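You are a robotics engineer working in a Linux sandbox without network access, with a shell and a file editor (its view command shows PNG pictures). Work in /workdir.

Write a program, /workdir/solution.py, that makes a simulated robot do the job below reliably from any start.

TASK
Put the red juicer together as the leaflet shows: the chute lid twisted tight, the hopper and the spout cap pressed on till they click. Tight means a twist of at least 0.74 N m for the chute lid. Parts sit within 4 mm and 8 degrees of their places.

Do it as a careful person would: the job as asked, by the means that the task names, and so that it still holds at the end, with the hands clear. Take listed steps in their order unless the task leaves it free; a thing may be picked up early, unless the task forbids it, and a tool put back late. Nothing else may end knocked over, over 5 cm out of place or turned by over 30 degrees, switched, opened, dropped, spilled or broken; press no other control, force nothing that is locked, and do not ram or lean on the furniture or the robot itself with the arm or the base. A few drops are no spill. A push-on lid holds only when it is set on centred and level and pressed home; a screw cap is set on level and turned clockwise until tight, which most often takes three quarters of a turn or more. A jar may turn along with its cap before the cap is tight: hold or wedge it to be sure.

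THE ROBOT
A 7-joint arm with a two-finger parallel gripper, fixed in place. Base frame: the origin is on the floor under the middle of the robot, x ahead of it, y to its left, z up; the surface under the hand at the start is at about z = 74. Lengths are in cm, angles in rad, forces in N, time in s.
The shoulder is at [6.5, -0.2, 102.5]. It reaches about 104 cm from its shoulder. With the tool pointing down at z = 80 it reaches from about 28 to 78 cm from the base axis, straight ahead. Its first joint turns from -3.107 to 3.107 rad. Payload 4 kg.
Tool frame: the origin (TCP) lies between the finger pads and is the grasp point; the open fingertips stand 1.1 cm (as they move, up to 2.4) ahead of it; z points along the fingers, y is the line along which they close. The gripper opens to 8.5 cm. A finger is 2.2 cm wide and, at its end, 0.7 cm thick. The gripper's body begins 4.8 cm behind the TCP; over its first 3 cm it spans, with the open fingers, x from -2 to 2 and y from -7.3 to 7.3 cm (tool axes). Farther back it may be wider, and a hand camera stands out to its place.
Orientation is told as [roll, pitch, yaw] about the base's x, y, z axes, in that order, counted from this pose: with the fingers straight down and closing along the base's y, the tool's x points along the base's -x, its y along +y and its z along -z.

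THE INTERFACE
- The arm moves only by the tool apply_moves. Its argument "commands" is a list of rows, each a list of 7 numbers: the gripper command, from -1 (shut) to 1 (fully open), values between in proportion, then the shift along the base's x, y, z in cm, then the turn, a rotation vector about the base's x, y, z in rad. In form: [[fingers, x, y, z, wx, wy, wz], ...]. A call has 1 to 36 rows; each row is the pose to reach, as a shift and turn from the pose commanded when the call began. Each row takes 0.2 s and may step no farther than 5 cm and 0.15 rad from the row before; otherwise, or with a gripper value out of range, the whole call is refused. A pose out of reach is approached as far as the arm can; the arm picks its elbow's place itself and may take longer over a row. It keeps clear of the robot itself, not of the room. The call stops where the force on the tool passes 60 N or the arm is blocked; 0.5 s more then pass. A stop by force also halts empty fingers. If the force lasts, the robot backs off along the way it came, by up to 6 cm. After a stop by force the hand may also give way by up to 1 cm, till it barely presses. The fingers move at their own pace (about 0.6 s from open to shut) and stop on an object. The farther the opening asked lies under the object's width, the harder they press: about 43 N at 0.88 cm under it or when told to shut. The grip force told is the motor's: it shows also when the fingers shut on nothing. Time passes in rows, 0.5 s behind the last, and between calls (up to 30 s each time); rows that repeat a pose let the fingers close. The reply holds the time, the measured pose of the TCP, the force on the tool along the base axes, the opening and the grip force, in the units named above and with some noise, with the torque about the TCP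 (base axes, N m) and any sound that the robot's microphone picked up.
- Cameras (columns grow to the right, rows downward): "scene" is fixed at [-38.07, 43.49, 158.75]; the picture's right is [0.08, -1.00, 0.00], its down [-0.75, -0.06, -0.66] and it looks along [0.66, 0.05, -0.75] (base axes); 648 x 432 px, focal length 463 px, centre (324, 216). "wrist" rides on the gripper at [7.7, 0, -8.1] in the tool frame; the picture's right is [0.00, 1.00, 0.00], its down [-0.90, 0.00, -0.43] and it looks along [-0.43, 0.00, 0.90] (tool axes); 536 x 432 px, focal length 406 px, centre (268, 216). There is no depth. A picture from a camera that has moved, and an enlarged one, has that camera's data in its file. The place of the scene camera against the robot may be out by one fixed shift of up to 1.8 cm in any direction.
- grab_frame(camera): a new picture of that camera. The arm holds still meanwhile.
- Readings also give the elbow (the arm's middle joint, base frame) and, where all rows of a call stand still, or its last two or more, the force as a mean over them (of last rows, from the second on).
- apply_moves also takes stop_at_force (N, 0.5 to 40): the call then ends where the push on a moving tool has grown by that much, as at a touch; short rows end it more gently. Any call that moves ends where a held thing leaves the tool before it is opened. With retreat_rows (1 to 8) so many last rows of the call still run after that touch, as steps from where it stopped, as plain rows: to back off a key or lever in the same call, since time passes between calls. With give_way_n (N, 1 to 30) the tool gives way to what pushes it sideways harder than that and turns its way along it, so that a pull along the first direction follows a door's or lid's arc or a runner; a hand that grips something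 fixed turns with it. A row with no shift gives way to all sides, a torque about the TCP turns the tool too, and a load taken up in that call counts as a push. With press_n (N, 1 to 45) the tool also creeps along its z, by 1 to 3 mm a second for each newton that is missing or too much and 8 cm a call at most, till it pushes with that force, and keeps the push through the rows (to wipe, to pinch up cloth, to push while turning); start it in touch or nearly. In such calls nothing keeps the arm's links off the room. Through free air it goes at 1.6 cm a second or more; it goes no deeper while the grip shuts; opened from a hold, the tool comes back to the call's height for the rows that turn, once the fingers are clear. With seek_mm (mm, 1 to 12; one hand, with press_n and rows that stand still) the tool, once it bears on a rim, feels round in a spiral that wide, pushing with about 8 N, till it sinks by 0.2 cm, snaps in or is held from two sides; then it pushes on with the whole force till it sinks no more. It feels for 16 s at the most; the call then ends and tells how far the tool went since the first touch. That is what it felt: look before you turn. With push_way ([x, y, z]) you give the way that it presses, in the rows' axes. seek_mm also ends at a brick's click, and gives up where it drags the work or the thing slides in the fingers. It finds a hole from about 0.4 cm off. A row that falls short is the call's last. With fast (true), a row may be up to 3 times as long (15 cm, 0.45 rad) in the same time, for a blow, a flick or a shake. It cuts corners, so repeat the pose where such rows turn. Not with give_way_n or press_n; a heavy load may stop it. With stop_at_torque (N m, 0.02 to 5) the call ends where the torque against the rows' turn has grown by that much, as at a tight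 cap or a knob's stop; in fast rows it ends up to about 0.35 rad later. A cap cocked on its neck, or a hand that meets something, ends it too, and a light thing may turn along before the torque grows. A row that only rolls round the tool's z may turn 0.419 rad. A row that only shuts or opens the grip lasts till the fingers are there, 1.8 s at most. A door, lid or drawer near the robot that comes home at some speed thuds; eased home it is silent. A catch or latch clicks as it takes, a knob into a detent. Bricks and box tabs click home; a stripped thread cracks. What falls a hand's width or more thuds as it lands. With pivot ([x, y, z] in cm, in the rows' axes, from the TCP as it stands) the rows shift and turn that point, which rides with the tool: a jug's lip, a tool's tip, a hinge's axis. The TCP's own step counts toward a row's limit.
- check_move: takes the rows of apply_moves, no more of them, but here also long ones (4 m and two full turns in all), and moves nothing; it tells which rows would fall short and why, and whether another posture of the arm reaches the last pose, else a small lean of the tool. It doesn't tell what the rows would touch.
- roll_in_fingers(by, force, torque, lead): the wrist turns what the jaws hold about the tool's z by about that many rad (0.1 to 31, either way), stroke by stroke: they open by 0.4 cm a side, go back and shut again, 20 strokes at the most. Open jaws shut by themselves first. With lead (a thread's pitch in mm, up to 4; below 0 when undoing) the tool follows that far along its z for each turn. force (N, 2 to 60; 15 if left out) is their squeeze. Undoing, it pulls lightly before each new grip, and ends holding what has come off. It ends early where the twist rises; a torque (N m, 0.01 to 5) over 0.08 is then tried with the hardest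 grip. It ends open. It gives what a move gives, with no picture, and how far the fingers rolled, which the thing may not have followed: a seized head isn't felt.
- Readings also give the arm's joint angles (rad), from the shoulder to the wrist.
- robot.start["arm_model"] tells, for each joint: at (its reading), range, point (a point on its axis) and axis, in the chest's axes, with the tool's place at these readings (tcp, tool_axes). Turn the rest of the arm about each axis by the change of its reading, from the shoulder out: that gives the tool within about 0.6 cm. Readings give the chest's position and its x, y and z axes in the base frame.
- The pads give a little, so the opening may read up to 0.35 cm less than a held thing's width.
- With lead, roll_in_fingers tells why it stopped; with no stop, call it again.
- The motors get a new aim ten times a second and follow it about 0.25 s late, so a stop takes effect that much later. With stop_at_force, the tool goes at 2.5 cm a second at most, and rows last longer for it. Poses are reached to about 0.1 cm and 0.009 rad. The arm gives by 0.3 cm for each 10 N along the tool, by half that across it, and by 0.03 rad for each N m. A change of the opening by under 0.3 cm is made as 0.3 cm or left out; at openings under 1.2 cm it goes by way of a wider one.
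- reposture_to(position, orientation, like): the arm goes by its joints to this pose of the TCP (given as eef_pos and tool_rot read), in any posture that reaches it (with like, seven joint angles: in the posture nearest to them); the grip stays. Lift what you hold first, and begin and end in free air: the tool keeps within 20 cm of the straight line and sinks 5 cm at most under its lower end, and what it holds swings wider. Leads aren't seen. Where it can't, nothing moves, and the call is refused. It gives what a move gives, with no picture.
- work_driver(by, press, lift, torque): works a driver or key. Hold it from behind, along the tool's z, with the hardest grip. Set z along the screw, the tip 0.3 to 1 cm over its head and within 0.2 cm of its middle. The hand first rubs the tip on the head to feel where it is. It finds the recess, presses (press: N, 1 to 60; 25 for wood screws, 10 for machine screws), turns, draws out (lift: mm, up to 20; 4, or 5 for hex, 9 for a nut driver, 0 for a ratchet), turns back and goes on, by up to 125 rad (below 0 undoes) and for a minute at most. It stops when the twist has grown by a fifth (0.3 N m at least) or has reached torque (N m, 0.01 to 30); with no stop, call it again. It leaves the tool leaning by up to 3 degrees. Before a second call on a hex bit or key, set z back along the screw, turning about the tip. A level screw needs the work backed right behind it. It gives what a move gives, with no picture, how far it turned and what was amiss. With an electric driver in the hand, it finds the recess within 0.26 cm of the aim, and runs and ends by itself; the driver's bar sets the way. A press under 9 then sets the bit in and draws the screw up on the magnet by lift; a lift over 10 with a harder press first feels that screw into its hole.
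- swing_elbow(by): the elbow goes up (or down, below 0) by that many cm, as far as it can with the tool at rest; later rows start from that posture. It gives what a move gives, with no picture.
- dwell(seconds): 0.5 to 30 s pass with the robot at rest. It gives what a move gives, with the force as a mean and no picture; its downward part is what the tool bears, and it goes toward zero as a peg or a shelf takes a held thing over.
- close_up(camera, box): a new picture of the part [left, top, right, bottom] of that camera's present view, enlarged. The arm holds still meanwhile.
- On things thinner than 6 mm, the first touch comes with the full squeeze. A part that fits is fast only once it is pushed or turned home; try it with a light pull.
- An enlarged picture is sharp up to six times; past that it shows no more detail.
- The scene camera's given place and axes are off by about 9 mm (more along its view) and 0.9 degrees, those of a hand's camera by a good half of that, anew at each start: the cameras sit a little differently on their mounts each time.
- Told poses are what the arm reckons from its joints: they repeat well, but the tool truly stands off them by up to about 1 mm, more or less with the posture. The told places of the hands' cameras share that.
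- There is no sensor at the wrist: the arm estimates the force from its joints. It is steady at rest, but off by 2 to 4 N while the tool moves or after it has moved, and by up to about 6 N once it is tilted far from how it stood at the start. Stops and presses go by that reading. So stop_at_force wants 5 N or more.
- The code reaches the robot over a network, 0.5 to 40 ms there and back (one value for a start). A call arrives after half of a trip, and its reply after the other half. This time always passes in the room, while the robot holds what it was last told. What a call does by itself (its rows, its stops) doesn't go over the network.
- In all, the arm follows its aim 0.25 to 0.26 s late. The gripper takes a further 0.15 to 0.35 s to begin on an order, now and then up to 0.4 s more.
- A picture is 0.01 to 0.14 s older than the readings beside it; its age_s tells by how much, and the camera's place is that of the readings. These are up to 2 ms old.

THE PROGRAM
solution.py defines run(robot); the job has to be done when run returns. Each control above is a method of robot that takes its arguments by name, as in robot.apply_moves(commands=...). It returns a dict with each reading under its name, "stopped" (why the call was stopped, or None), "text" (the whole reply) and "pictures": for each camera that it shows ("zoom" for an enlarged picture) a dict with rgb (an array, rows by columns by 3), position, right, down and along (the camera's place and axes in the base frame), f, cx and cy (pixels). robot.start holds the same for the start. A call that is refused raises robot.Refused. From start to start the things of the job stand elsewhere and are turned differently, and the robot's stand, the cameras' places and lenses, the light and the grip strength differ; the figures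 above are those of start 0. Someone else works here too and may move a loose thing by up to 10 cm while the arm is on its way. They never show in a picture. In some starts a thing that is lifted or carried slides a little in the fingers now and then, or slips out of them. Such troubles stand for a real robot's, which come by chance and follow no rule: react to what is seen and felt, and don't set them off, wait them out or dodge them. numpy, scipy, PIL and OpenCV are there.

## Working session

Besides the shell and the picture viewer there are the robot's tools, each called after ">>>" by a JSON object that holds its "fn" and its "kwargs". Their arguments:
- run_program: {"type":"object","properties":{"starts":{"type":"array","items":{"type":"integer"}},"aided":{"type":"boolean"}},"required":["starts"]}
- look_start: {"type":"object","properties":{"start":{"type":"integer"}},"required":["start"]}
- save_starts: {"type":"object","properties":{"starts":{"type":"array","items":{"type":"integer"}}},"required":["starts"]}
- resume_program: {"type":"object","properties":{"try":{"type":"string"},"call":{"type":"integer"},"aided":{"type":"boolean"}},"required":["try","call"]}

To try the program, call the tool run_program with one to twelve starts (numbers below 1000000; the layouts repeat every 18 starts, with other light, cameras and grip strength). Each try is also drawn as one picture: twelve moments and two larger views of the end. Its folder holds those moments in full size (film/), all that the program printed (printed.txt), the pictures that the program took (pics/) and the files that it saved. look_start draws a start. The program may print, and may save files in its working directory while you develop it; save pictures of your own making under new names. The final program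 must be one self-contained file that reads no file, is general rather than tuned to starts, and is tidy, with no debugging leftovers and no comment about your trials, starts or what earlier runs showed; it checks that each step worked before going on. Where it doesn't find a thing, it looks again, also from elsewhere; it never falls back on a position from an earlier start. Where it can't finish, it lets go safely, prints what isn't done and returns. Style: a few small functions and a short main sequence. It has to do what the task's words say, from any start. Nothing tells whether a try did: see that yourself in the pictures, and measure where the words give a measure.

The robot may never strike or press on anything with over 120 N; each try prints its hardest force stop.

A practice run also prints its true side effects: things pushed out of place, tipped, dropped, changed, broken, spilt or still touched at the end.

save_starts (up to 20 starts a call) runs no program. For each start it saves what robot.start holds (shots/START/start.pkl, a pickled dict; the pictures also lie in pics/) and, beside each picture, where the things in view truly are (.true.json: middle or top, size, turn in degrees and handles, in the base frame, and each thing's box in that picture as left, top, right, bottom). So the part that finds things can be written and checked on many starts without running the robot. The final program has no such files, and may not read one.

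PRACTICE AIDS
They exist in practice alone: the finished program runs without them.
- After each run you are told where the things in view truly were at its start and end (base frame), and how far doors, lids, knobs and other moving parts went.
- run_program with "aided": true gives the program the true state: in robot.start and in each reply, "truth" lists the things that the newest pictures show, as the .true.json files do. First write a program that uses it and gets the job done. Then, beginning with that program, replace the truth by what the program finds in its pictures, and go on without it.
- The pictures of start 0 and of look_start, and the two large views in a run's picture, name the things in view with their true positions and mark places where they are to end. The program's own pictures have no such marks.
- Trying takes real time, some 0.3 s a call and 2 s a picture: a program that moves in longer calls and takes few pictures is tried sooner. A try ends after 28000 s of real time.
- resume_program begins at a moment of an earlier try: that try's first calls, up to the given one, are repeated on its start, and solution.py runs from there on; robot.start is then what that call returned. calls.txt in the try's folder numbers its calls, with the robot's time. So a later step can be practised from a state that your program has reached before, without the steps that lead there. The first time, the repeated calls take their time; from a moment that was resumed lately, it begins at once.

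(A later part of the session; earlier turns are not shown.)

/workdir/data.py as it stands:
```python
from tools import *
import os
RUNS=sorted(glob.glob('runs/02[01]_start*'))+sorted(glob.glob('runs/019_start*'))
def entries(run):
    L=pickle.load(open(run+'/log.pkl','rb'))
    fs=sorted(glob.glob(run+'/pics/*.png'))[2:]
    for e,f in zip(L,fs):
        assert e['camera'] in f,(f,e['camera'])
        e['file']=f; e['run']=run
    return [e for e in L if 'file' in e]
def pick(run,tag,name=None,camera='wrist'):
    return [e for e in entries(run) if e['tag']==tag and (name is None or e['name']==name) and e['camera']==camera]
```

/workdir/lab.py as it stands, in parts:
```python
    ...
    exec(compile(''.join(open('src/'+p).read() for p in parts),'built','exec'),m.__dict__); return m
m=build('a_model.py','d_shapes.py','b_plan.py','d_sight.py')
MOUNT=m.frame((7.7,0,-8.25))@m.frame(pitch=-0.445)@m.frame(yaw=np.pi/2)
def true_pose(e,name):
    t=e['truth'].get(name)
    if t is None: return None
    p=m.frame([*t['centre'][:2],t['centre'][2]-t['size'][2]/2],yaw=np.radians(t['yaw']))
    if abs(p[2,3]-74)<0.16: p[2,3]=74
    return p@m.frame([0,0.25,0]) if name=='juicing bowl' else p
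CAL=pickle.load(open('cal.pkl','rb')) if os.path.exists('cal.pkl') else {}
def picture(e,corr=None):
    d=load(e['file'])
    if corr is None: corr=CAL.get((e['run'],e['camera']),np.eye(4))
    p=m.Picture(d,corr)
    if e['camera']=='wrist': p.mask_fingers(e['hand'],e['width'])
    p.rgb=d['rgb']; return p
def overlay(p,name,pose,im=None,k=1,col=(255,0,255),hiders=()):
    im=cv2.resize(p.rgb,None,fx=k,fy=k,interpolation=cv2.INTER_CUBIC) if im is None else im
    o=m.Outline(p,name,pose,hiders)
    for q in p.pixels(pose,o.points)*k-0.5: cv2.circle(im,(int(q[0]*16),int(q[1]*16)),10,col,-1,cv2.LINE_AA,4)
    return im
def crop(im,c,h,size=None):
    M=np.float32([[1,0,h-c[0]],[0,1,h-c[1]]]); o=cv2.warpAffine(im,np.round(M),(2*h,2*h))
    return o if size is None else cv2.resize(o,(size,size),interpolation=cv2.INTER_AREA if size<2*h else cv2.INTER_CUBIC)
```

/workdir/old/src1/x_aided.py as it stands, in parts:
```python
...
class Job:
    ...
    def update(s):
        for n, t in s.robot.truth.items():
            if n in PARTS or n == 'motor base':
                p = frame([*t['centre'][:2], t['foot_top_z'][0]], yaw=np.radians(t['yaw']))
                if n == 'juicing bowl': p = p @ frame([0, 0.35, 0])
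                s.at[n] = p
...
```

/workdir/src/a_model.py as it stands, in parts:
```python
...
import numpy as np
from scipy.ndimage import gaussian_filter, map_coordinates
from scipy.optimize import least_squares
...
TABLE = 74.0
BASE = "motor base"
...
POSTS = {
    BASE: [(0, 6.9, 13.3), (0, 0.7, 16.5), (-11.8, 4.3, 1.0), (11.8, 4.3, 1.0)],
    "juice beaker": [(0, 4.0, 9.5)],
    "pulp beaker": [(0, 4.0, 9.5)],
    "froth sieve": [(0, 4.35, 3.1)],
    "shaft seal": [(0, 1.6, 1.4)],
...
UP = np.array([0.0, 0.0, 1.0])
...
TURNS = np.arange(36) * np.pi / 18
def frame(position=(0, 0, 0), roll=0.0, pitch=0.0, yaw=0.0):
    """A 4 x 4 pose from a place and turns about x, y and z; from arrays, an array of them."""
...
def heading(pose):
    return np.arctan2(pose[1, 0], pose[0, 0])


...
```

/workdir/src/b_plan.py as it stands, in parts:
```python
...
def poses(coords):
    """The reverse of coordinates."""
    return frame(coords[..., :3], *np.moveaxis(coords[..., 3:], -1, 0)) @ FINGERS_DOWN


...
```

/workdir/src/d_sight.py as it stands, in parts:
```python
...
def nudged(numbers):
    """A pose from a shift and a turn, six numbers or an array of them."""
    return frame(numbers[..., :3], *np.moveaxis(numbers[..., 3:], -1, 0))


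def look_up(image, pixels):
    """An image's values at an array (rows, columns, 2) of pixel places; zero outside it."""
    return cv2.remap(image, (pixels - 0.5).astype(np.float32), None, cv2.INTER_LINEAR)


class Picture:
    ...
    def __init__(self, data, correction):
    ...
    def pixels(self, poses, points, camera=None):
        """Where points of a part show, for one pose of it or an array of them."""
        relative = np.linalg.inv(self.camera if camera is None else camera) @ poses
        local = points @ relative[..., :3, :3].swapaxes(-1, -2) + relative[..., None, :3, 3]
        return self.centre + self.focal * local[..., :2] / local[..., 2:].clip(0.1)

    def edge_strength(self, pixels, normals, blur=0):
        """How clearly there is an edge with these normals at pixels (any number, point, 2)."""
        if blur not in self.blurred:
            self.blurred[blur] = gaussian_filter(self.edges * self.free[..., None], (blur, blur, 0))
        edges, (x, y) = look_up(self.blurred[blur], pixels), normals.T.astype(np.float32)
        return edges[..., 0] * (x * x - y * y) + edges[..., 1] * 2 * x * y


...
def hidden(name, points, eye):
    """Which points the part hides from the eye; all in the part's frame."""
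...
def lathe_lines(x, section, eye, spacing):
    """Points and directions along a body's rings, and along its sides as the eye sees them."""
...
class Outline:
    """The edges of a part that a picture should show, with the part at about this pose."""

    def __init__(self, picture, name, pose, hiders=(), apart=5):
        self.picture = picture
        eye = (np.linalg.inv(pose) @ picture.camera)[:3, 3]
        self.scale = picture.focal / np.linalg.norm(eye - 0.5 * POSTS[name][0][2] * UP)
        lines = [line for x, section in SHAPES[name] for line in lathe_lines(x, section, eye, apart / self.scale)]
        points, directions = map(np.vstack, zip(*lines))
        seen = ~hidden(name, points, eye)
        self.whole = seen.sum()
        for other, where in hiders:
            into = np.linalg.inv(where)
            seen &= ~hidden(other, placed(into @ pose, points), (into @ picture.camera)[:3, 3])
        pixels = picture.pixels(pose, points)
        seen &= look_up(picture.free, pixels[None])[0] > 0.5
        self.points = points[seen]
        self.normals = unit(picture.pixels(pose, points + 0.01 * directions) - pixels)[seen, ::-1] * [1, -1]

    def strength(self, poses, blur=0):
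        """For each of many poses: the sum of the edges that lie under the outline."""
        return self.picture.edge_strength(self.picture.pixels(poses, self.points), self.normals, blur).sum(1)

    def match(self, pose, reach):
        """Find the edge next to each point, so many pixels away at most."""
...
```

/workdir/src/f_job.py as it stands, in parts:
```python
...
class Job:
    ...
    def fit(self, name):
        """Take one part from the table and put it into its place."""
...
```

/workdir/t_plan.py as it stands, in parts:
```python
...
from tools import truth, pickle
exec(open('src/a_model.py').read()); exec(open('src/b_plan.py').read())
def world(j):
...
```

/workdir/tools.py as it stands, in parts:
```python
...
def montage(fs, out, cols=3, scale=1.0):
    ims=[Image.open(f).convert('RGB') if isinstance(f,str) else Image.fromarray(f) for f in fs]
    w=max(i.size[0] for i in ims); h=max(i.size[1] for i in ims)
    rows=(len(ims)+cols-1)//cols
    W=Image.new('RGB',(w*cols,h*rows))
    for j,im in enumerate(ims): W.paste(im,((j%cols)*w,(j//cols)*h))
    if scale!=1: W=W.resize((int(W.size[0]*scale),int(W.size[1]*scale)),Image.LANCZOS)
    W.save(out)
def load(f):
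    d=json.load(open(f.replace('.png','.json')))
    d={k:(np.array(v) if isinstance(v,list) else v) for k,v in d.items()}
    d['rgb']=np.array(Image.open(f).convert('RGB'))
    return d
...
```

```bash
cd /workdir && cat > src/d_shapes.py <<'E'


# The parts are turned on a lathe: for each body its place along the part's x, and its section as (radius, height).
BEAKER = [(0, [(3.58, 0.2), (4.0, 9.5), (3.75, 9.5), (3.35, 0.4), (0, 0.4), (0, 0)])]
TRAY = [(4.4, 0.1), (4.3, 1.0), (3.95, 1.0), (3.85, 0.55), (0, 0.55), (0, 0)]
SHAPES = {
    BASE: [(0, [(7.0, 0.3), (6.85, 6.0), (6.27, 12.4), (6.12, 13.33), (5.5, 13.33), (5.3, 12.52), (0.62, 12.52),
                (0.43, 16.5), (0, 16.5), (0, 0)]), (-11.8, TRAY), (11.8, TRAY)],
    "juice beaker": BEAKER,
    "pulp beaker": BEAKER,
    "froth sieve": [(0, [(4.3, 1.9), (3.5, 1.9), (3.6, 3.1), (3.3, 3.1), (2.86, 0.1), (0, 0.1), (0, 0), (3.1, 0)])],
    "shaft seal": [(0, [(1.59, 0.05), (1.59, 1.39), (0.69, 1.39), (0.72, 0)])],
    "juicing bowl": [(0, [(5.3, 0), (5.87, 1.3), (5.9, 7.2), (5.56, 7.2), (5.54, 1.15), (1.7, 1.12), (1.68, 0.2)]),
                     (-10.4, [(1.12, 1.0), (1.2, 3.0), (0.48, 3.0), (0.38, 4.15), (0, 4.15), (0, 1.0)])],
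    "spout cap": [(0, [(1.15, 0.05), (1.19, 1.8), (0.9, 2.12), (0, 2.12), (0, 0)])],
    "wiper cage": [(0, [(5.35, 3.45), (5.35, 5.0), (4.94, 5.0), (4.94, 3.45)]),
                   (0, [(4.65, 0), (4.71, 0.5), (3.79, 0.5), (3.87, 0)])],
    "cone strainer": [(0, [(4.21, 4.6), (4.5, 5.6), (4.15, 5.65), (3.95, 4.8)]),
                      (0, [(2.93, 0), (2.9, 0.95), (2.7, 0.42), (1.72, 0.42), (1.74, 0)])],
    "screw auger": [(0, [(2.33, 0), (3.74, 5.0), (0.98, 6.35), (0.94, 8.55), (0, 8.8), (0, 0)])],
    "chute lid": [(0, [(6.38, 0.2), (6.43, 1.35), (2.79, 4.25), (2.8, 11.2), (2.4, 11.2), (2.4, 3.6), (5.9, 0)])],
    "feed hopper": [(0, [(3.06, 0), (5.0, 3.0), (5.04, 4.4), (4.68, 4.4), (4.7, 3.2), (3.01, 1.6), (2.35, 1.4), (2.85, 0)])],
    "food pusher": [(0, [(2.22, 0.25), (2.25, 7.0), (2.8, 7.45), (1.5, 8.25), (1.5, 10.85), (1.2, 11.2), (0, 11.2), (0, 0)])],
}
E
python - <<'E'
from lab import *
C={k:v@m.frame((0,0,0.08)) for k,v in CAL.items()}; pickle.dump(C,open('cal.pkl','wb')); CAL.update(C)
ims=[]
for r in RUNS[12:24]:
    for x,n in((-11.8,'juice beaker'),(11.8,'pulp beaker')):
        best=[]
        for e in pick(r,'calib')+pick(r,'hover')[:1]:
            b=true_pose(e,m.BASE)
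            if b is None: continue
            p=picture(e); m.SHAPES['t']=[(0,m.TRAY)]; m.POSTS['t']=[(0,4.4,1)]
            pose=b@m.frame((x,0,0)); o=m.Outline(p,'t',pose,[(m.BASE,b)])
            if len(o.points)<0.8*o.whole: continue
            gr=np.stack(np.meshgrid(*[np.arange(-.4,.401,.025)]*2,[0]),-1).reshape(-1,3); s=o.strength(pose@m.frame(gr)); best.append(gr[s.argmax()][:2].round(2).tolist())
            if r==RUNS[14] or r==RUNS[13]:
                k=4; c=p.pixels(pose,np.zeros((1,3)))[0]*k; ims.append(crop(overlay(p,'t',pose,k=k),c,int(o.scale*k*5.2),440))
        print(x,best,end=' | ')
    print()
montage(ims[:8],'pics/m0.png',4)
E
```

```text
-11.8 [[0.08, -0.02], [0.08, -0.02]] | 11.8 [] | 
-11.8 [[-0.05, 0.03]] | 11.8 [] | 
-11.8 [[-0.05, 0.05], [-0.05, 0.18], [-0.05, 0.0]] | 11.8 [] | 
-11.8 [[0.0, 0.0]] | 11.8 [[-0.05, -0.05]] | 
-11.8 [] | 11.8 [] | 
-11.8 [[-0.02, -0.02], [0.0, -0.07]] | 11.8 [] | 
-11.8 [[0.0, -0.02], [0.03, -0.07]] | 11.8 [] | 
-11.8 [[0.03, -0.07], [0.15, -0.25]] | 11.8 [] | 
-11.8 [[0.08, -0.1], [0.03, -0.07]] | 11.8 [] | 
-11.8 [[-0.02, 0.0]] | 11.8 [] | 
-11.8 [[0.0, 0.08], [0.0, 0.0]] | 11.8 [] | 
-11.8 [] | 11.8 [] | 
```

View /workdir/pics/m0.png

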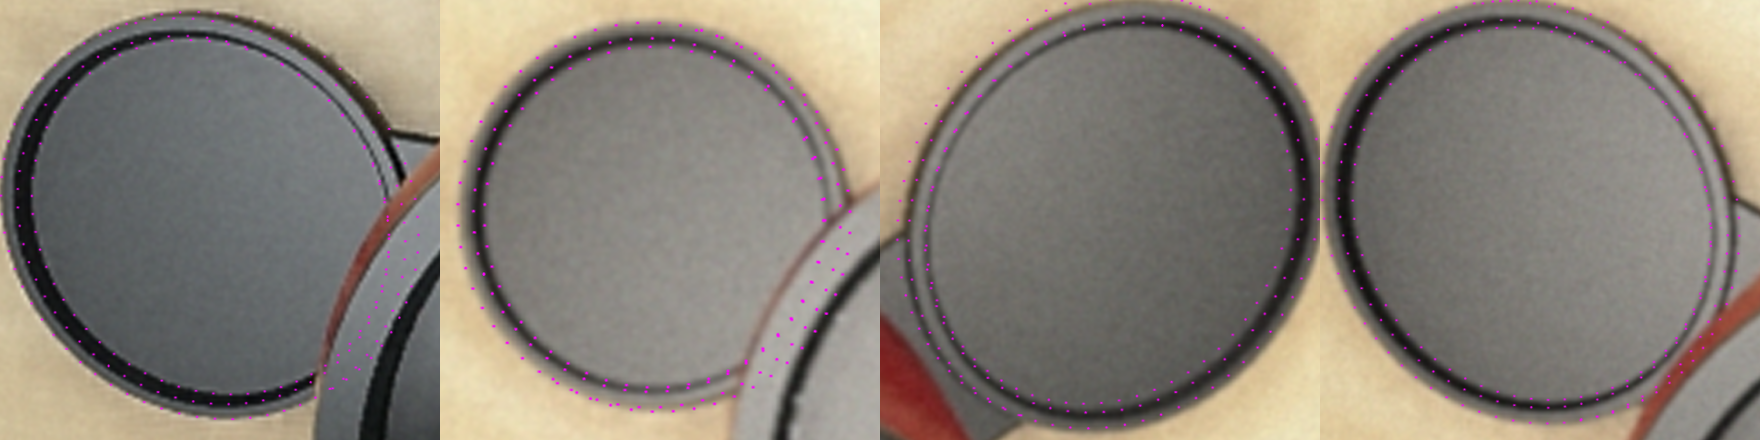

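```bash
cd /workdir && sed -i 's/^TRAY = .*/TRAY = [(4.36, 0.1), (4.33, 1.0), (4.08, 1.0), (3.85, 0.55), (0, 0.55), (0, 0)]/' src/d_shapes.py && python - <<'E'
s=open('src/d_sight.py').read()
s=s.replace('''        relative = np.linalg.inv(self.camera if camera is None else camera) @ poses
        local = points @ relative[..., :3, :3].swapaxes(-1, -2) + relative[..., None, :3, 3]
        return self.centre + self.focal * local[..., :2] / local[..., 2:].clip(0.1)
''','''        lens = np.array([[self.focal, 0, self.centre[0], 0], [0, self.focal, self.centre[1], 0], [0, 0, 1, 0]])
        views = lens @ np.linalg.inv(self.camera if camera is None else camera) @ poses
        column, row, depth = np.moveaxis(views, -2, 0) @ np.c_[points, np.ones(len(points))].T
        return np.stack([column, row], -1) / depth.clip(0.1)[..., None]
''')
open('src/d_sight.py','w').write(s)
E
cat > t1.py <<'E'
from lab import *
r=RUNS[13]; e=pick(r,'survey')[0]
t=time.time(); p=picture(e); print(time.time()-t)
for n in ['pulp beaker','shaft seal',m.BASE]:
    pose=true_pose(e,m.BASE)@m.frame((31,0,0))
    t=time.time(); o=m.Outline(p,n,pose); print(n,len(o.points),time.time()-t)
    g=np.stack(np.meshgrid(*[np.arange(-28,28,.35)]*2,[0]),-1).reshape(-1,3); t=time.time(); ps=pose@m.frame(g); print(len(g),time.time()-t)
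    t=time.time(); s=np.concatenate([o.strength(c,1.5) for c in np.array_split(ps,len(ps)//500)]); print(time.time()-t)
E
python t1.py
```

```text
0.08048295974731445
pulp beaker 154 0.003180265426635742
25600 0.002884387969970703
0.1731586456298828
shaft seal 56 0.0019838809967041016
25600 0.00441288948059082
0.055416107177734375
motor base 657 0.021725177764892578
25600 0.0031850337982177734
1.3124234676361084
```

```bash
cd /workdir && python - <<'E'
s=open('src/d_sight.py').read()
s=s.replace('''        column, row, depth = np.moveaxis(views, -2, 0) @ np.c_[points, np.ones(len(points))].T
        return np.stack([column, row], -1) / depth.clip(0.1)[..., None]
''','''        column, row, depth = np.moveaxis(views, -2, 0) @ np.c_[points, np.ones(len(points))].T.astype(views.dtype)
        depth = depth.clip(0.1)
        return np.stack([column / depth, row / depth], -1)
''')
s=s.replace('''views = lens @ np.linalg.inv(self.camera if camera is None else camera) @ poses''','''views = (lens @ np.linalg.inv(self.camera if camera is None else camera) @ poses).astype(poses.dtype)''')
s=s.replace('''        return self.picture.edge_strength(self.picture.pixels(poses, self.points), self.normals, blur).sum(1)
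''','''        batches = np.array_split(poses.astype(np.float32), len(poses) // 300 + 1)
        return np.concatenate([self.picture.edge_strength(self.picture.pixels(batch, self.points), self.normals, blur).sum(1)
                               for batch in batches])
''')
s+='''

# ---------------------------------------------------------------- fitting

def lattice(reach, step):
    """All shifts and turns within six reaches, in these steps."""
    axes = [np.arange(-round(r / s), round(r / s) + 1) * s for r, s in zip(reach, np.broadcast_to(step, 6))]
    return np.stack(np.meshgrid(*axes, indexing="ij"), -1)


def peaks(values, count):
    """The flat indices of the highest local maxima of an array."""
    tops = np.flatnonzero(values == maximum_filter(values, 5))
    return tops[np.argsort(-values.ravel()[tops])[:count]]


def refine(name, pictures, pose, spread, pivot, hiders=()):
    """Draw a part's outline onto the edges near it, by shifts and turns about the pivot of about that spread.

    Returns the pose, and how well the edges support it, from 0 to 1.
    """
    numbers, inside = np.zeros(6), np.linalg.inv(pivot) @ pose
    outlines = [outline for outline in (Outline(picture, name, pose, hiders) for picture in pictures) if len(outline.points)]
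    if not outlines:
        return pose, 0.0

    def misses(numbers):
        moved = pivot @ nudged(numbers * spread) @ inside
        return np.concatenate([numbers] + [outline.misses(moved) for outline in outlines])

    for reach in (3, 2, 1.5):
        for outline in outlines:
            outline.match(pose, reach)
        numbers = least_squares(misses, numbers, loss="soft_l1", f_scale=0.5, ftol=1e-3, diff_step=None).x
        pose = pivot @ nudged(numbers * spread) @ inside
    return pose, sum(outline.strength(pose[None])[0] for outline in outlines) / (20 + sum(len(o.points) for o in outlines))
'''
open('src/d_sight.py','w').write(s)
s=open('src/a_model.py').read()
s=s.replace('gaussian_filter, map_coordinates','gaussian_filter, maximum_filter'); open('src/a_model.py','w').write(s)
E
cat > t2.py <<'E'
from lab import *
from multiprocessing import Pool
cv2.setNumThreads(1)
def faces(p,name,pose):
    sec=np.array(m.SHAPES[name][0][1]); a=m.TURNS[::2]
    mid=np.vstack([np.linspace(u,v,int(np.linalg.norm(u-v)/0.5)+3)[1:-1] for u,v in zip(sec,np.roll(sec,-1,0)) if u[0]+v[0]>0])
    P=np.stack([mid[:,:1]*np.cos(a),mid[:,:1]*np.sin(a),mid[:,1:]+0*a],-1).reshape(-1,3)
    P=P[~m.hidden(name,P,(np.linalg.inv(pose)@p.camera)[:3,3])]; q=p.pixels(pose,P)[None]
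    ok=m.look_up(p.free,q)[0]>.9
    return m.look_up(p.tone,q)[0][ok]
def one(r):
    es=pick(r,'survey'); ps=[picture(e) for e in es]; base=[true_pose(e,m.BASE) for e in es if m.BASE in e['truth']][-1]; out=[]
    for e,p in zip(es,ps):
        g=m.lattice([44,16,0,0,0,0],2).reshape(-1,6)[:,:3]+[0,8,0]; q=p.pixels(base,g)[None]; ok=m.look_up(p.free,q)[0]>.9
        t=m.look_up(p.tone,q)[0][ok]; table=np.median(t[t.mean(1)>np.median(t.mean(1))],0)
        c=p.camera; mid=c[:3,3]+c[:3,2]*(74-c[2,3])/c[2,2]; centre=m.frame(mid,yaw=m.heading(c))
        L=m.lattice([28,22,0,0,0,0],0.35); poses=centre@m.nudged(L.reshape(-1,6))
        for n in m.STEPS:
            T=true_pose(e,n); o=m.Outline(p,n,centre,apart=7)
            if n=='juicing bowl': k=np.hypot(*o.points[:,:2].T)<7; o.points,o.normals=o.points[k],o.normals[k]
            s=o.strength(poses,1.5)/len(o.points)
            for rank,i in enumerate(m.peaks(s.reshape(L.shape[:-1]),4)):
                pose=poses[i]
                if n=='juicing bowl':
                    ys=pose@m.frame(yaw=np.arange(0,6.28,0.02)); oo=m.Outline(p,n,pose); pose=ys[oo.strength(ys*0+ys,1).argmax()] if 0 else pose
                pose,sup=m.refine(n,[p],pose,np.array([.3,.3,0,0,0,0]),pose)
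                oo=m.Outline(p,n,pose); f=faces(p,n,pose)
                out.append(dict(run=r,view=e['call'],name=n,rank=rank,coarse=s[i],sup=sup,vis=len(oo.points)/oo.whole,err=99 if T is None else np.linalg.norm(pose[:2,3]-T[:2,3]),pose=pose,col=np.median(f,0)-table if len(f) else np.zeros(3),table=table,rel=(np.linalg.inv(base)@pose)[:2,3]))
    return out
if __name__=='__main__':
    with Pool(2) as P: R=sum(P.map(one,RUNS[:24],1),[])
    pickle.dump(R,open('t2.pkl','wb'))
E
export OMP_NUM_THREADS=1 OPENBLAS_NUM_THREADS=1; time timeout 575 python t2.py; cat > t2b.py <<'E'
from lab import *
R=pickle.load(open('t2.pkl','rb'))
def c3(c): c=np.array(c); return np.stack([c.mean(-1),c[...,0]-c[...,1],c[...,1]-c[...,2]],-1)
for n in m.STEPS:
    T=[x for x in R if x['name']==n and x['err']<0.6]; F=[x for x in R if x['name']==n and x['err']>1.5]
    bt=[max([x['sup'] for x in T if x['run']==r],default=0) for r in RUNS[:24]]; bf=[max([x['sup'] for x in F if x['run']==r],default=0) for r in RUNS[:24]]
    C=c3([x['col'] for x in T if x['vis']>.8])
    print('%-14s n%3d err %.2f true min %.2f med %.2f | false med %.2f max %.2f | wrong %d'%(n,len(T),np.percentile([x['err'] for x in T],90),min(bt),np.median(bt),np.median(bf),max(bf),sum(np.array(bf)>bt)),np.median(C,0).round(2),C.min(0).round(2),C.max(0).round(2))
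E
python t2b.py
```

```text
juice beaker   n 50 err 0.12 true min 0.35 med 0.44 | false med 0.65 max 0.76 | wrong 24 [-0.12 -0.05 -0.02] [-0.31 -0.1  -0.08] [0.   0.04 0.06]
pulp beaker    n 67 err 0.10 true min 0.57 med 0.65 | false med 0.45 max 0.55 | wrong 0 [-1.16 -0.09 -0.16] [-1.8  -0.18 -0.21] [-0.87  0.03  0.01]
froth sieve    n 55 err 0.10 true min 0.55 med 0.64 | false med 0.35 max 0.40 | wrong 0 [-0.02 -0.12 -0.13] [-0.63 -0.31 -0.25] [0.44 0.1  0.04]
shaft seal     n 38 err 0.09 true min 0.51 med 0.58 | false med 0.45 max 0.51 | wrong 0 [-0.62  0.11  0.58] [-1.07  0.04  0.47] [-0.37  0.31  0.74]
juicing bowl   n 48 err 0.12 true min 0.41 med 0.47 | false med 0.23 max 0.30 | wrong 0 [-0.47 -0.1  -0.07] [-0.58 -0.12 -0.1 ] [-0.35  0.05  0.02]
spout cap      n 47 err 0.14 true min 0.35 med 0.49 | false med 0.30 max 0.34 | wrong 0 [-0.39 -0.29  0.19] [-0.94 -0.52  0.11] [-0.25 -0.1   0.33]
wiper cage     n 57 err 0.11 true min 0.58 med 0.65 | false med 0.30 max 0.31 | wrong 0 [-0.24 -0.05 -0.08] [-0.46 -0.11 -0.13] [0.02 0.08 0.01]
cone strainer  n 82 err 0.12 true min 0.47 med 0.54 | false med 0.36 max 0.39 | wrong 0 [-0.42  0.16  0.29] [-0.74  0.06  0.12] [-0.3   0.26  0.46]
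screw auger    n 46 err 0.10 true min 0.52 med 0.66 | false med 0.42 max 0.55 | wrong 0 [-0.95 -0.13 -0.14] [-1.4  -0.19 -0.19] [-0.83  0.01 -0.04]
chute lid      n 46 err 0.10 true min 0.53 med 0.64 | false med 0.27 max 0.41 | wrong 0 [-0.57 -0.1  -0.07] [-0.76 -0.17 -0.14] [-0.2   0.02 -0.01]
feed hopper    n 34 err 0.09 true min 0.58 med 0.69 | false med 0.32 max 0.34 | wrong 0 [-0.84  0.64 -0.17] [-1.04  0.37 -0.24] [-0.58  0.8  -0.09]
food pusher    n 30 err 0.10 true min 0.26 med 0.49 | false med 0.26 max 0.39 | wrong 1 [-0.15 -0.09 -0.1 ] [-0.4  -0.12 -0.17] [ 0.03 -0.05  0.01]
real	3m10.733s
user	6m2.150s
sys	0m8.321s
```

```bash
cd /workdir && python - <<'E'
s=open('src/d_sight.py').read()
s=s[:s.index('\n\n# ---------------------------------------------------------------- fitting')]
s=s.replace('''    def __init__(self, picture, name, pose, hiders=(), apart=5):
        self.picture = picture
        eye = (np.linalg.inv(pose) @ picture.camera)[:3, 3]
        self.scale = picture.focal / np.linalg.norm(eye - 0.5 * POSTS[name][0][2] * UP)
        lines = [line for x, section in SHAPES[name] for line in lathe_lines(x, section, eye, apart / self.scale)]
''','''    def __init__(self, picture, name, pose, hiders=(), bodies=None, apart=6):
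        self.picture = picture
        eye = (np.linalg.inv(pose) @ picture.camera)[:3, 3]
        self.scale = picture.focal / np.linalg.norm(eye - 0.7 * POSTS[name][0][2] * UP)
        lines = [line for x, section in SHAPES[name] if x == 0 or bodies is None
                 for line in lathe_lines(x, section, eye, apart / self.scale)]
''')
open('src/d_sight.py','w').write(s)
E
cat > src/d_fit.py <<'E'


# ---------------------------------------------------------------- fitting

def lattice(reach, step):
    """All shifts and turns within six reaches, in these steps."""
    axes = [np.arange(-round(r / s), round(r / s) + 1) * s for r, s in zip(reach, np.broadcast_to(step, 6))]
    return np.stack(np.meshgrid(*axes, indexing="ij"), -1)


def guesses(name, picture, pose, reach, pivot, hiders=(), bodies=None, count=3):
    """The poses, within that reach about the pivot, at which most edges lie under the part's outline."""
    outline = Outline(picture, name, pose, hiders, bodies, apart=8)
    if len(outline.points) < 10:
        return []
    offsets = lattice(reach, np.repeat([3.3, 0.5], 3) / outline.scale)
    poses = pivot @ nudged(offsets.reshape(-1, 6)) @ np.linalg.inv(pivot) @ pose
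    strength = outline.strength(poses, 1.5)
    tops = np.flatnonzero(strength == maximum_filter(strength.reshape(offsets.shape[:-1]), 5).ravel())
    return list(poses[tops[np.argsort(-strength[tops])[:count]]])


def refine(name, pictures, pose, spread, pivot, hiders=(), bodies=None):
    """Draw a part's outline onto the edges near it, by shifts and turns about the pivot of about that spread.

    Returns how well the edges then support it, from 0 to 1, and the pose.
    """
    numbers, inside = np.zeros(6), np.linalg.inv(pivot) @ pose
    outlines = [Outline(picture, name, pose, hiders, bodies) for picture in pictures]
    outlines = [outline for outline in outlines if len(outline.points) > 0.1 * outline.whole]

    def misses(numbers):
        moved = pivot @ nudged(numbers * spread) @ inside
        return np.concatenate([numbers] + [outline.misses(moved) for outline in outlines])

    for reach in (3, 2, 1.5):
        for outline in outlines:
            outline.match(pose, reach)
        numbers = least_squares(misses, numbers, loss="soft_l1", f_scale=0.5, ftol=1e-3).x
        pose = pivot @ nudged(numbers * spread) @ inside
    points = sum(len(outline.points) for outline in outlines)
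    return sum(outline.strength(pose[None])[0] for outline in outlines) / (points + 15), pose


def best_fit(name, picture, pose, reach, spread, pivot=None, hiders=()):
    """Search within a reach and refine; returns the support and the pose."""
    starts = guesses(name, picture, pose, reach, pose if pivot is None else pivot, hiders)
    fits = [refine(name, [picture], start, spread, start if pivot is None else pivot, hiders) for start in starts]
    return max(fits, key=lambda fit: fit[0], default=(0.0, pose))
E
sed -i "s/'d_sight.py')/'d_sight.py','d_fit.py')/" lab.py
cat > t3.py <<'E'
from lab import *
from multiprocessing import Pool
cv2.setNumThreads(1)
def one(r):
    rng=np.random.default_rng(0); out=[]
    for e in pick(r,'hover')+pick(r,'near'):
        n=e['name']; T=true_pose(e,n)
        if T is None: continue
        p=picture(e); yaw=0.06*(n=='juicing bowl')
        g=m.frame([*rng.uniform(-.5,.5,2),0])@T@m.frame(yaw=rng.uniform(-.5,.5)*yaw)
        t=time.time(); s,pose=m.best_fit(n,p,g,(1.2,1.2,0,0,0,yaw),(.3,.3,.03,0,0,yaw)); t=time.time()-t
        a=rng.uniform(0,6.28); d=rng.uniform(2.2,5); g=m.frame([d*np.cos(a),d*np.sin(a),0])@T
        f,_=m.best_fit(n,p,g,(1.2,1.2,0,0,0,yaw),(.3,.3,.03,0,0,yaw))
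        out.append((n+('*' if T[2,3]>75 else ''),e['tag'],s,f,np.linalg.norm((pose-T)[:2,3]),np.degrees(m.heading(np.linalg.inv(T)@pose)),t,e['file']))
    return out
with Pool(2) as P: R=sum(P.map(one,RUNS[:24],1),[])
for n in dict.fromkeys(x[0] for x in R):
    for tag in('hover','near'):
        A=np.array([x[2:7] for x in R if x[0]==n and x[1]==tag])
        if len(A): print('%-14s %-5s n%d sup min %.2f med %.2f | false med %.2f max %.2f | err med %.2f max %.2f yaw %.1f t %.2f'%(n,tag,len(A),A[:,0].min(),np.median(A[:,0]),np.median(A[:,1]),A[:,1].max(),np.median(A[:,2]),A[:,2].max(),abs(A[:,3]).max(),A[:,4].mean()))
print([(x[0],x[-1],round(x[4],2)) for x in R if x[4]>.17])
E
export OMP_NUM_THREADS=1 OPENBLAS_NUM_THREADS=1; time timeout 575 python t3.py
```

```text
juice beaker   hover n24 sup min 0.43 med 0.58 | false med 0.02 max 0.06 | err med 0.06 max 0.18 yaw 0.0 t 0.05
juice beaker   near  n24 sup min 0.51 med 0.65 | false med 0.07 max 0.11 | err med 0.05 max 0.15 yaw 0.0 t 0.07
pulp beaker    hover n26 sup min 0.62 med 0.78 | false med 0.02 max 0.10 | err med 0.09 max 0.15 yaw 0.0 t 0.04
pulp beaker    near  n25 sup min 0.61 med 0.75 | false med 0.04 max 0.10 | err med 0.06 max 0.16 yaw 0.0 t 0.06
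froth sieve    hover n25 sup min 0.56 med 0.75 | false med 0.03 max 0.10 | err med 0.06 max 0.16 yaw 0.0 t 0.04
froth sieve    near  n25 sup min 0.60 med 0.74 | false med 0.06 max 0.08 | err med 0.06 max 0.17 yaw 0.0 t 0.08
shaft seal     hover n24 sup min 0.59 med 0.74 | false med 0.07 max 0.14 | err med 0.07 max 0.20 yaw 0.0 t 0.06
shaft seal     near  n24 sup min 0.40 med 0.70 | false med 0.08 max 0.13 | err med 0.07 max 0.19 yaw 0.0 t 0.07
juicing bowl   hover n24 sup min 0.55 med 0.68 | false med 0.05 max 0.08 | err med 0.08 max 0.24 yaw 2.4 t 0.07
juicing bowl   near  n24 sup min 0.56 med 0.66 | false med 0.06 max 0.10 | err med 0.06 max 0.24 yaw 4.8 t 0.13
spout cap      hover n23 sup min 0.38 med 0.52 | false med 0.08 max 0.18 | err med 0.09 max 0.20 yaw 0.0 t 0.06
spout cap      near  n23 sup min 0.39 med 0.55 | false med 0.07 max 0.14 | err med 0.09 max 0.20 yaw 0.0 t 0.07
wiper cage     hover n20 sup min 0.71 med 0.80 | false med 0.08 max 0.14 | err med 0.05 max 0.18 yaw 0.0 t 0.07
wiper cage     near  n20 sup min 0.66 med 0.76 | false med 0.04 max 0.14 | err med 0.07 max 0.10 yaw 0.0 t 0.12
cone strainer  hover n20 sup min 0.56 med 0.63 | false med 0.08 max 0.15 | err med 0.10 max 0.22 yaw 0.0 t 0.05
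cone strainer  near  n20 sup min 0.46 med 0.53 | false med 0.08 max 0.14 | err med 0.05 max 0.13 yaw 0.0 t 0.07
screw auger    hover n20 sup min 0.68 med 0.79 | false med 0.07 max 0.09 | err med 0.05 max 0.08 yaw 0.0 t 0.06
screw auger    near  n20 sup min 0.68 med 0.77 | false med 0.05 max 0.09 | err med 0.05 max 0.08 yaw 0.0 t 0.07
chute lid      hover n19 sup min 0.60 med 0.70 | false med 0.07 max 0.14 | err med 0.08 max 0.21 yaw 0.0 t 0.04
chute lid      near  n19 sup min 0.60 med 0.75 | false med 0.04 max 0.15 | err med 0.06 max 0.15 yaw 0.0 t 0.04
chute lid*     hover n24 sup min 0.62 med 0.68 | false med 0.04 max 0.21 | err med 0.08 max 0.22 yaw 0.0 t 0.04
chute lid*     near  n24 sup min 0.58 med 0.68 | false med 0.09 max 0.22 | err med 0.08 max 0.24 yaw 0.0 t 0.05
feed hopper    hover n17 sup min 0.66 med 0.83 | false med 0.17 max 0.26 | err med 0.06 max 0.12 yaw 0.0 t 0.04
feed hopper    near  n17 sup min 0.61 med 0.74 | false med 0.09 max 0.12 | err med 0.06 max 0.11 yaw 0.0 t 0.07
food pusher    hover n18 sup min 0.47 med 0.58 | false med 0.10 max 0.13 | err med 0.06 max 0.13 yaw 0.0 t 0.05
food pusher    near  n18 sup min 0.53 med 0.63 | false med 0.09 max 0.16 | err med 0.06 max 0.12 yaw 0.0 t 0.06
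[('juice beaker', 'runs/020_start10/pics/048_wrist.png', np.float64(0.18)), ('spout cap', 'runs/020_start4/pics/161_wrist.png', np.float64(0.2)), ('froth sieve', 'runs/020_start4/pics/099_wrist.png', np.float64(0.17)), ('spout cap', 'runs/020_start4/pics/164_wrist.png', np.float64(0.18)), ('spout cap', 'runs/020_start5/pics/172_wrist.png', np.float64(0.2)), ('spout cap', 'runs/020_start5/pics/174_wrist.png', np.float64(0.2)), ('juice beaker', 'runs/020_start8/pics/047_wrist.png', np.float64(0.17)), ('juicing bowl', 'runs/021_start12/pics/140_wrist.png', np.float64(0.24)), ('wiper cage', 'runs/021_start12/pics/201_wrist.png', np.float64(0.18)), ('cone strainer', 'runs/021_start12/pics/218_wrist.png', np.float64(0.18)), ('chute lid', 'runs/021_start12/pics/262_wrist.png', np.float64(0.21)), ('shaft seal', 'runs/021_start12/pics/121_wrist.png', np.float64(0.19)), ('juicing bowl', 'runs/021_start12/pics/143_wrist.png', np.float64(0.24)), ('shaft seal', 'runs/021_start17/pics/109_wrist.png', np.float64(0.2)), ('chute lid*', 'runs/021_start17/pics/279_wrist.png', np.float64(0.22)), ('shaft seal', 'runs/021_start17/pics/112_wrist.png', np.float64(0.18)), ('chute lid*', 'runs/021_start17/pics/281_wrist.png', np.float64(0.24)), ('cone strainer', 'runs/021_start23/pics/225_wrist.png', np.float64(0.22)), ('shaft seal', 'runs/021_start25/pics/115_wrist.png', np.float64(0.18))]
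real	0m55.564s
user	1m45.675s
sys	0m1.915s
```

```bash
cd /workdir && cat >> src/d_fit.py <<'E'


def calibrate(pictures, fits):
    """From fits of the base in several wrist pictures: the support, the camera's correction and the base's pose."""
    outlines = [Outline(picture, BASE, fit) for picture, fit in zip(pictures, fits)]
    for outline, fit in zip(outlines, fits):
        outline.match(fit, 1.5)
    start = frame([*fits[0][:2, 3], TABLE], yaw=heading(fits[0]))

    def unpack(numbers):
        return nudged(numbers[:6] * np.repeat([0.5, 0.008], 3)), start @ frame([*numbers[6:8], 0], yaw=0.05 * numbers[8])

    def misses(numbers):
        correction, base = unpack(numbers)
        return np.concatenate([3 * numbers[:6]] + [outline.misses(base, outline.picture.told @ correction) for outline in outlines])

    numbers = np.zeros(9)
    for reach in (3, 2, 1.5):
        numbers = least_squares(misses, numbers, loss="soft_l1", f_scale=0.5, ftol=1e-4).x
        correction, base = unpack(numbers)
        for outline in outlines:
            outline.picture.camera = outline.picture.told @ correction
            outline.match(base, reach)
    return min(outline.strength(base[None])[0] / len(outline.points) for outline in outlines), correction, base
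E
cat > t4.py <<'E'
from lab import *
from multiprocessing import Pool
cv2.setNumThreads(1)
def one(r):
    rng=np.random.default_rng(1); es=pick(r,'calib'); ps=[picture(e,np.eye(4)) for e in es]; fits=[]; S=[]
    for e,p in zip(es,ps):
        T=true_pose(e,m.BASE); g=m.frame([*rng.uniform(-.3,.3,2),0])@T@m.frame(yaw=rng.uniform(-.02,.02))
        s,f=m.best_fit(m.BASE,p,g,(1.6,1.6,1.2,0,0,0),(.3,.3,.3,.01,.01,.03)); fits.append(f); S.append(s)
    s,c,b=m.calibrate(ps,fits)
    errs=[]
    for e in pick(r,'hover'):
        T2=true_pose(e,e['name'])
        if T2 is None: continue
        s2,f=m.best_fit(e['name'],picture(e,c),T2,(.6,.6,0,0,0,0),(.3,.3,.03,0,0,0)); errs.append(np.linalg.norm((f-T2)[:2,3]))
    d=np.linalg.inv(CAL[r,'wrist'])@c
    print(r[5:],np.round(S,2),'%.2f'%s,'base',(b-T)[:2,3].round(2),'%.1f'%np.degrees(m.heading(np.linalg.inv(T)@b)),'dcorr',d[:3,3].round(2),np.round([d[2,1],d[0,2],d[1,0]],3),'hover %.2f %.2f'%(np.median(errs),max(errs)),flush=True)
    return (r,'wrist'),c
with Pool(2) as P: pickle.dump(dict(P.map(one,RUNS[:24],1)),open('selfcal.pkl','wb'))
E
export OMP_NUM_THREADS=1 OPENBLAS_NUM_THREADS=1; time timeout 575 python t4.py
```

```text
020_start0 [0.66 0.62 0.61 0.64] 0.57 base [-0.07  0.06] -0.6 dcorr [ 0.08 -0.07 -0.04] [-0.001 -0.005  0.009] hover 0.10 0.13
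020_start1 [0.61 0.52 0.55 0.55] 0.52 base [-0.01 -0.04] -0.5 dcorr [ 0.11 -0.05 -0.05] [-0.001 -0.004  0.009] hover 0.06 0.22
020_start13 [0.71 0.64 0.65 0.67] 0.60 base [-0.02 -0.01] -0.1 dcorr [-0.01 -0.08 -0.04] [-0.002 -0.001  0.001] hover 0.07 0.17
020_start10 [0.68 0.58 0.64 0.65] 0.56 base [-0.03 -0.01] -0.4 dcorr [ 0.09 -0.07 -0.01] [-0.002 -0.003  0.007] hover 0.07 0.20
020_start15 [0.67 0.59 0.63 0.64] 0.60 base [-0.05  0.02] 0.1 dcorr [ 0.06 -0.07 -0.06] [-0.001 -0.003 -0.   ] hover 0.07 0.19
020_start24 [0.68 0.57 0.58 0.63] 0.54 base [-0.01 -0.02] -0.3 dcorr [ 0.08 -0.12 -0.07] [-0.002 -0.002  0.005] hover 0.06 0.23
020_start3 [0.69 0.62 0.65 0.62] 0.54 base [-0.02 -0.05] 1.3 dcorr [-0.2  -0.09 -0.03] [-0.003  0.006 -0.021] hover 0.10 0.15
020_start5 [0.66 0.6  0.64 0.65] 0.59 base [0.03 0.15] 0.1 dcorr [ 0.11 -0.13 -0.09] [ 0.    -0.004 -0.001] hover 0.18 0.21
020_start4 [0.66 0.55 0.59 0.54] 0.55 base [-0.01  0.15] -0.4 dcorr [ 0.05 -0.18 -0.05] [-0.004 -0.005  0.002] hover 0.16 0.19
020_start7 [0.63 0.55 0.57 0.59] 0.54 base [-0.1  -0.06] 0.0 dcorr [ 0.03 -0.06 -0.03] [-0.003 -0.002  0.002] hover 0.07 0.12
020_start8 [0.69 0.59 0.63 0.63] 0.53 base [ 0.01 -0.03] 0.8 dcorr [-0.   -0.04 -0.07] [-0.001  0.002 -0.006] hover 0.05 0.22
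020_start9 [0.64 0.5  0.58 0.56] 0.51 base [0.05 0.  ] -0.1 dcorr [ 0.09 -0.12 -0.04] [-0.003 -0.003  0.002] hover 0.06 0.14
021_start11 [0.73 0.65 0.67 0.68] 0.63 base [ 0.06 -0.05] 0.1 dcorr [ 0.06 -0.04 -0.04] [-0.001 -0.001 -0.001] hover 0.06 0.16
021_start12 [0.7  0.6  0.53 0.6 ] 0.54 base [0.08 0.03] -0.3 dcorr [ 0.12 -0.21 -0.07] [-0.005 -0.001  0.003] hover 0.18 0.35
021_start14 [0.66 0.55 0.57 0.56] 0.54 base [0.06 0.1 ] -0.2 dcorr [ 0.02 -0.15 -0.07] [-0.002 -0.002  0.003] hover 0.09 0.15
021_start16 [0.65 0.59 0.65 0.64] 0.59 base [0.   0.01] -0.7 dcorr [ 0.1  -0.02 -0.04] [-0.001 -0.003  0.008] hover 0.06 0.14
021_start17 [0.74 0.62 0.68 0.67] 0.58 base [ 0.1  -0.08] -0.3 dcorr [ 0.14 -0.03 -0.03] [-0.001 -0.001  0.005] hover 0.17 0.24
021_start18 [0.74 0.67 0.68 0.69] 0.60 base [-0.   -0.05] -0.1 dcorr [ 0.08 -0.07 -0.05] [-0.002 -0.001  0.003] hover 0.10 0.18
021_start21 [0.61 0.53 0.57 0.55] 0.53 base [-0.01  0.01] -0.5 dcorr [ 0.1  -0.12 -0.07] [-0.002 -0.003  0.007] hover 0.12 0.21
021_start23 [0.66 0.6  0.64 0.62] 0.55 base [-0.03 -0.1 ] -0.4 dcorr [ 0.09 -0.06 -0.06] [-0.002 -0.002  0.008] hover 0.08 0.30
021_start25 [0.69 0.56 0.6  0.61] 0.57 base [0.   0.06] -0.0 dcorr [ 0.04 -0.07 -0.07] [ 0.001 -0.003  0.002] hover 0.11 0.19
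021_start28 [0.63 0.56 0.61 0.6 ] 0.49 base [0.02 0.01] 0.1 dcorr [ 0.06 -0.08 -0.01] [-0.003 -0.001 -0.002] hover 0.08 0.18
021_start31 [0.67 0.58 0.62 0.62] 0.58 base [0.06 0.05] 0.0 dcorr [ 0.05 -0.11 -0.05] [-0.001 -0.002 -0.001] hover 0.07 0.18
021_start35 [0.67 0.58 0.65 0.64] 0.58 base [0.03 0.23] 0.2 dcorr [-0.03 -0.15 -0.07] [-0.001 -0.002 -0.002] hover 0.17 0.24
real	0m21.575s
user	0m38.820s
sys	0m2.851s
```

```bash
cd /workdir && python - <<'E'
s=open('src/d_fit.py').read()
s=s[:s.index('\n\ndef calibrate')]+'''

def calibrate(pictures, at, reach):
    """Find the wrist camera's correction, and the poses of things, at which all pictures agree.

    The pictures and the poses are changed to suit. Returns the least support of any sighting, and the correction.
    """
    sightings = []
    for picture, name in product(pictures, at):
        outline = Outline(picture, name, at[name], [thing for thing in at.items() if thing[0] != name])
        if len(outline.points) > 0.6 * outline.whole:
            _, fit = best_fit(name, picture, at[name], (reach, reach, reach * 0.7, 0, 0, 0), (0.3, 0.3, 0.3, 0.01, 0.01, 0.03))
            outline.match(fit, 1.5)
            sightings.append((name, outline))

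    def unpack(numbers):
        shifts = numbers[6:].reshape(-1, 3)
        moves = frame(shifts * [1, 1, 0], yaw=0.05 * shifts[:, 2])
        return nudged(numbers[:6] * np.repeat([0.5, 0.008], 3)), dict(zip(at, np.array(list(at.values())) @ moves))

    def misses(numbers):
        correction, poses = unpack(numbers)
        return np.concatenate([2 * numbers] + [outline.misses(poses[name], outline.picture.told @ correction) for name, outline in sightings])

    numbers = np.zeros(6 + 3 * len(at))
    for pixels in (3, 2, 1.5):
        numbers = least_squares(misses, numbers, loss="soft_l1", f_scale=0.5, ftol=1e-3).x
        correction, poses = unpack(numbers)
        for picture in pictures:
            picture.camera = picture.told @ correction
        for name, outline in sightings:
            outline.match(poses[name], pixels)
    at.update(poses)
    return min((outline.strength(at[name][None])[0] / len(outline.points) for name, outline in sightings), default=0), correction
'''
open('src/d_fit.py','w').write(s)
E
cat > t4.py <<'E'
from lab import *
from multiprocessing import Pool
cv2.setNumThreads(1)
def one(r):
    rng=np.random.default_rng(1); es=pick(r,'calib')+pick(r,'survey'); 
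    T=[true_pose(e,m.BASE) for e in es if m.BASE in e['truth']][-1]
    es=[e for e in es if m.BASE not in e['truth'] or np.linalg.norm(true_pose(e,m.BASE)-T)<.3]
    ps=[picture(e,np.eye(4)) for e in es]; txt=r[5:]
    at={m.BASE:m.frame([*rng.uniform(-.3,.3,2),0])@T@m.frame(yaw=rng.uniform(-.02,.02))}
    for stage in (0,1):
        t=time.time()
        if stage:
            for e in es: at.update({n:true_pose(e,n) for n in m.STEPS if n in e['truth']})
        s,c=m.calibrate(ps,at,0.3 if stage else 1.6); b=at[m.BASE]; t=time.time()-t
        errs=[]
        for e in pick(r,'hover'):
            T2=true_pose(e,e['name'])
            if T2 is None: continue
            s2,f=m.best_fit(e['name'],picture(e,c),T2,(.6,.6,0,0,0,0),(.3,.3,.03,0,0,0)); errs.append(np.linalg.norm((f-T2)[:2,3]))
        txt+=' | %.2f base %.2f %4.1f hover %.2f %.2f t%.0f'%(s,np.linalg.norm((b-T)[:2,3]),np.degrees(m.heading(np.linalg.inv(T)@b)),np.median(errs),max(errs),t)
    print(txt,flush=True)
    return (r,'wrist'),c
with Pool(2) as P: pickle.dump(dict(P.map(one,RUNS[:24],1)),open('selfcal.pkl','wb'))
E
export OMP_NUM_THREADS=1 OPENBLAS_NUM_THREADS=1; time timeout 575 python t4.py
```

```text
020_start0 | 0.54 base 0.09 -0.2 hover 0.09 0.12 t1 | 0.33 base 0.09 -0.0 hover 0.08 0.12 t9
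020_start1 | 0.51 base 0.05 -0.4 hover 0.05 0.20 t1 | 0.37 base 0.05 -0.0 hover 0.05 0.16 t10
020_start10 | 0.50 base 0.03 -0.0 hover 0.06 0.18 t1 | 0.42 base 0.03  0.0 hover 0.07 0.17 t7
020_start13 | 0.58 base 0.02 -0.1 hover 0.07 0.17 t1 | 0.50 base 0.02 -0.0 hover 0.08 0.17 t8
020_start15 | 0.57 base 0.06  0.1 hover 0.07 0.20 t1 | 0.37 base 0.05  0.2 hover 0.07 0.17 t7
020_start24 | 0.49 base 0.02 -0.1 hover 0.06 0.20 t1 | 0.43 base 0.02 -0.0 hover 0.06 0.18 t8
020_start3 | 0.52 base 0.05  0.4 hover 0.09 0.13 t1 | 0.41 base 0.06  0.1 hover 0.07 0.11 t9
020_start4 | 0.43 base 0.15 -0.1 hover 0.15 0.19 t1 | 0.29 base 0.15 -0.2 hover 0.15 0.19 t6
020_start5 | 0.51 base 0.15  0.1 hover 0.18 0.21 t1 | 0.36 base 0.15  0.1 hover 0.18 0.21 t10
020_start7 | 0.48 base 0.11 -0.0 hover 0.07 0.13 t1 | 0.39 base 0.11  0.3 hover 0.08 0.12 t9
020_start8 | 0.49 base 0.03  0.3 hover 0.05 0.23 t1 | 0.38 base 0.04  0.5 hover 0.06 0.23 t9
020_start9 | 0.49 base 0.05  0.0 hover 0.06 0.12 t1 | 0.36 base 0.05  0.0 hover 0.05 0.11 t9
021_start11 | 0.52 base 0.07  0.0 hover 0.06 0.16 t1 | 0.44 base 0.08  0.0 hover 0.06 0.16 t7
021_start12 | 0.53 base 0.09 -0.7 hover 0.19 0.35 t1 | 0.30 base 0.09 -0.5 hover 0.17 0.33 t6
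021_start14 | 0.54 base 0.12 -0.1 hover 0.08 0.15 t1 | 0.30 base 0.12  0.0 hover 0.07 0.15 t6
021_start16 | 0.56 base 0.01 -0.5 hover 0.06 0.13 t1 | 0.40 base 0.01 -0.2 hover 0.06 0.10 t8
021_start17 | 0.54 base 0.13 -0.1 hover 0.17 0.24 t1 | 0.47 base 0.14 -0.1 hover 0.16 0.22 t9
021_start18 | 0.59 base 0.05 -0.3 hover 0.10 0.20 t1 | 0.36 base 0.05 -0.0 hover 0.10 0.17 t7
021_start21 | 0.52 base 0.02 -0.3 hover 0.12 0.19 t1 | 0.33 base 0.01  0.0 hover 0.10 0.16 t7
021_start23 | 0.52 base 0.10 -0.0 hover 0.08 0.28 t1 | 0.39 base 0.11  0.0 hover 0.08 0.26 t10
021_start25 | 0.55 base 0.06  0.5 hover 0.12 0.18 t1 | 0.25 base 0.06  0.2 hover 0.11 0.17 t10
021_start28 | 0.49 base 0.02 -0.1 hover 0.09 0.19 t1 | 0.40 base 0.03 -0.0 hover 0.09 0.19 t10
021_start31 | 0.57 base 0.08  0.1 hover 0.07 0.18 t1 | 0.44 base 0.08  0.0 hover 0.07 0.17 t8
021_start35 | 0.51 base 0.23  0.2 hover 0.16 0.23 t1 | 0.47 base 0.23  0.2 hover 0.16 0.23 t9
real	2m31.613s
user	4m39.104s
sys	0m13.820s
```

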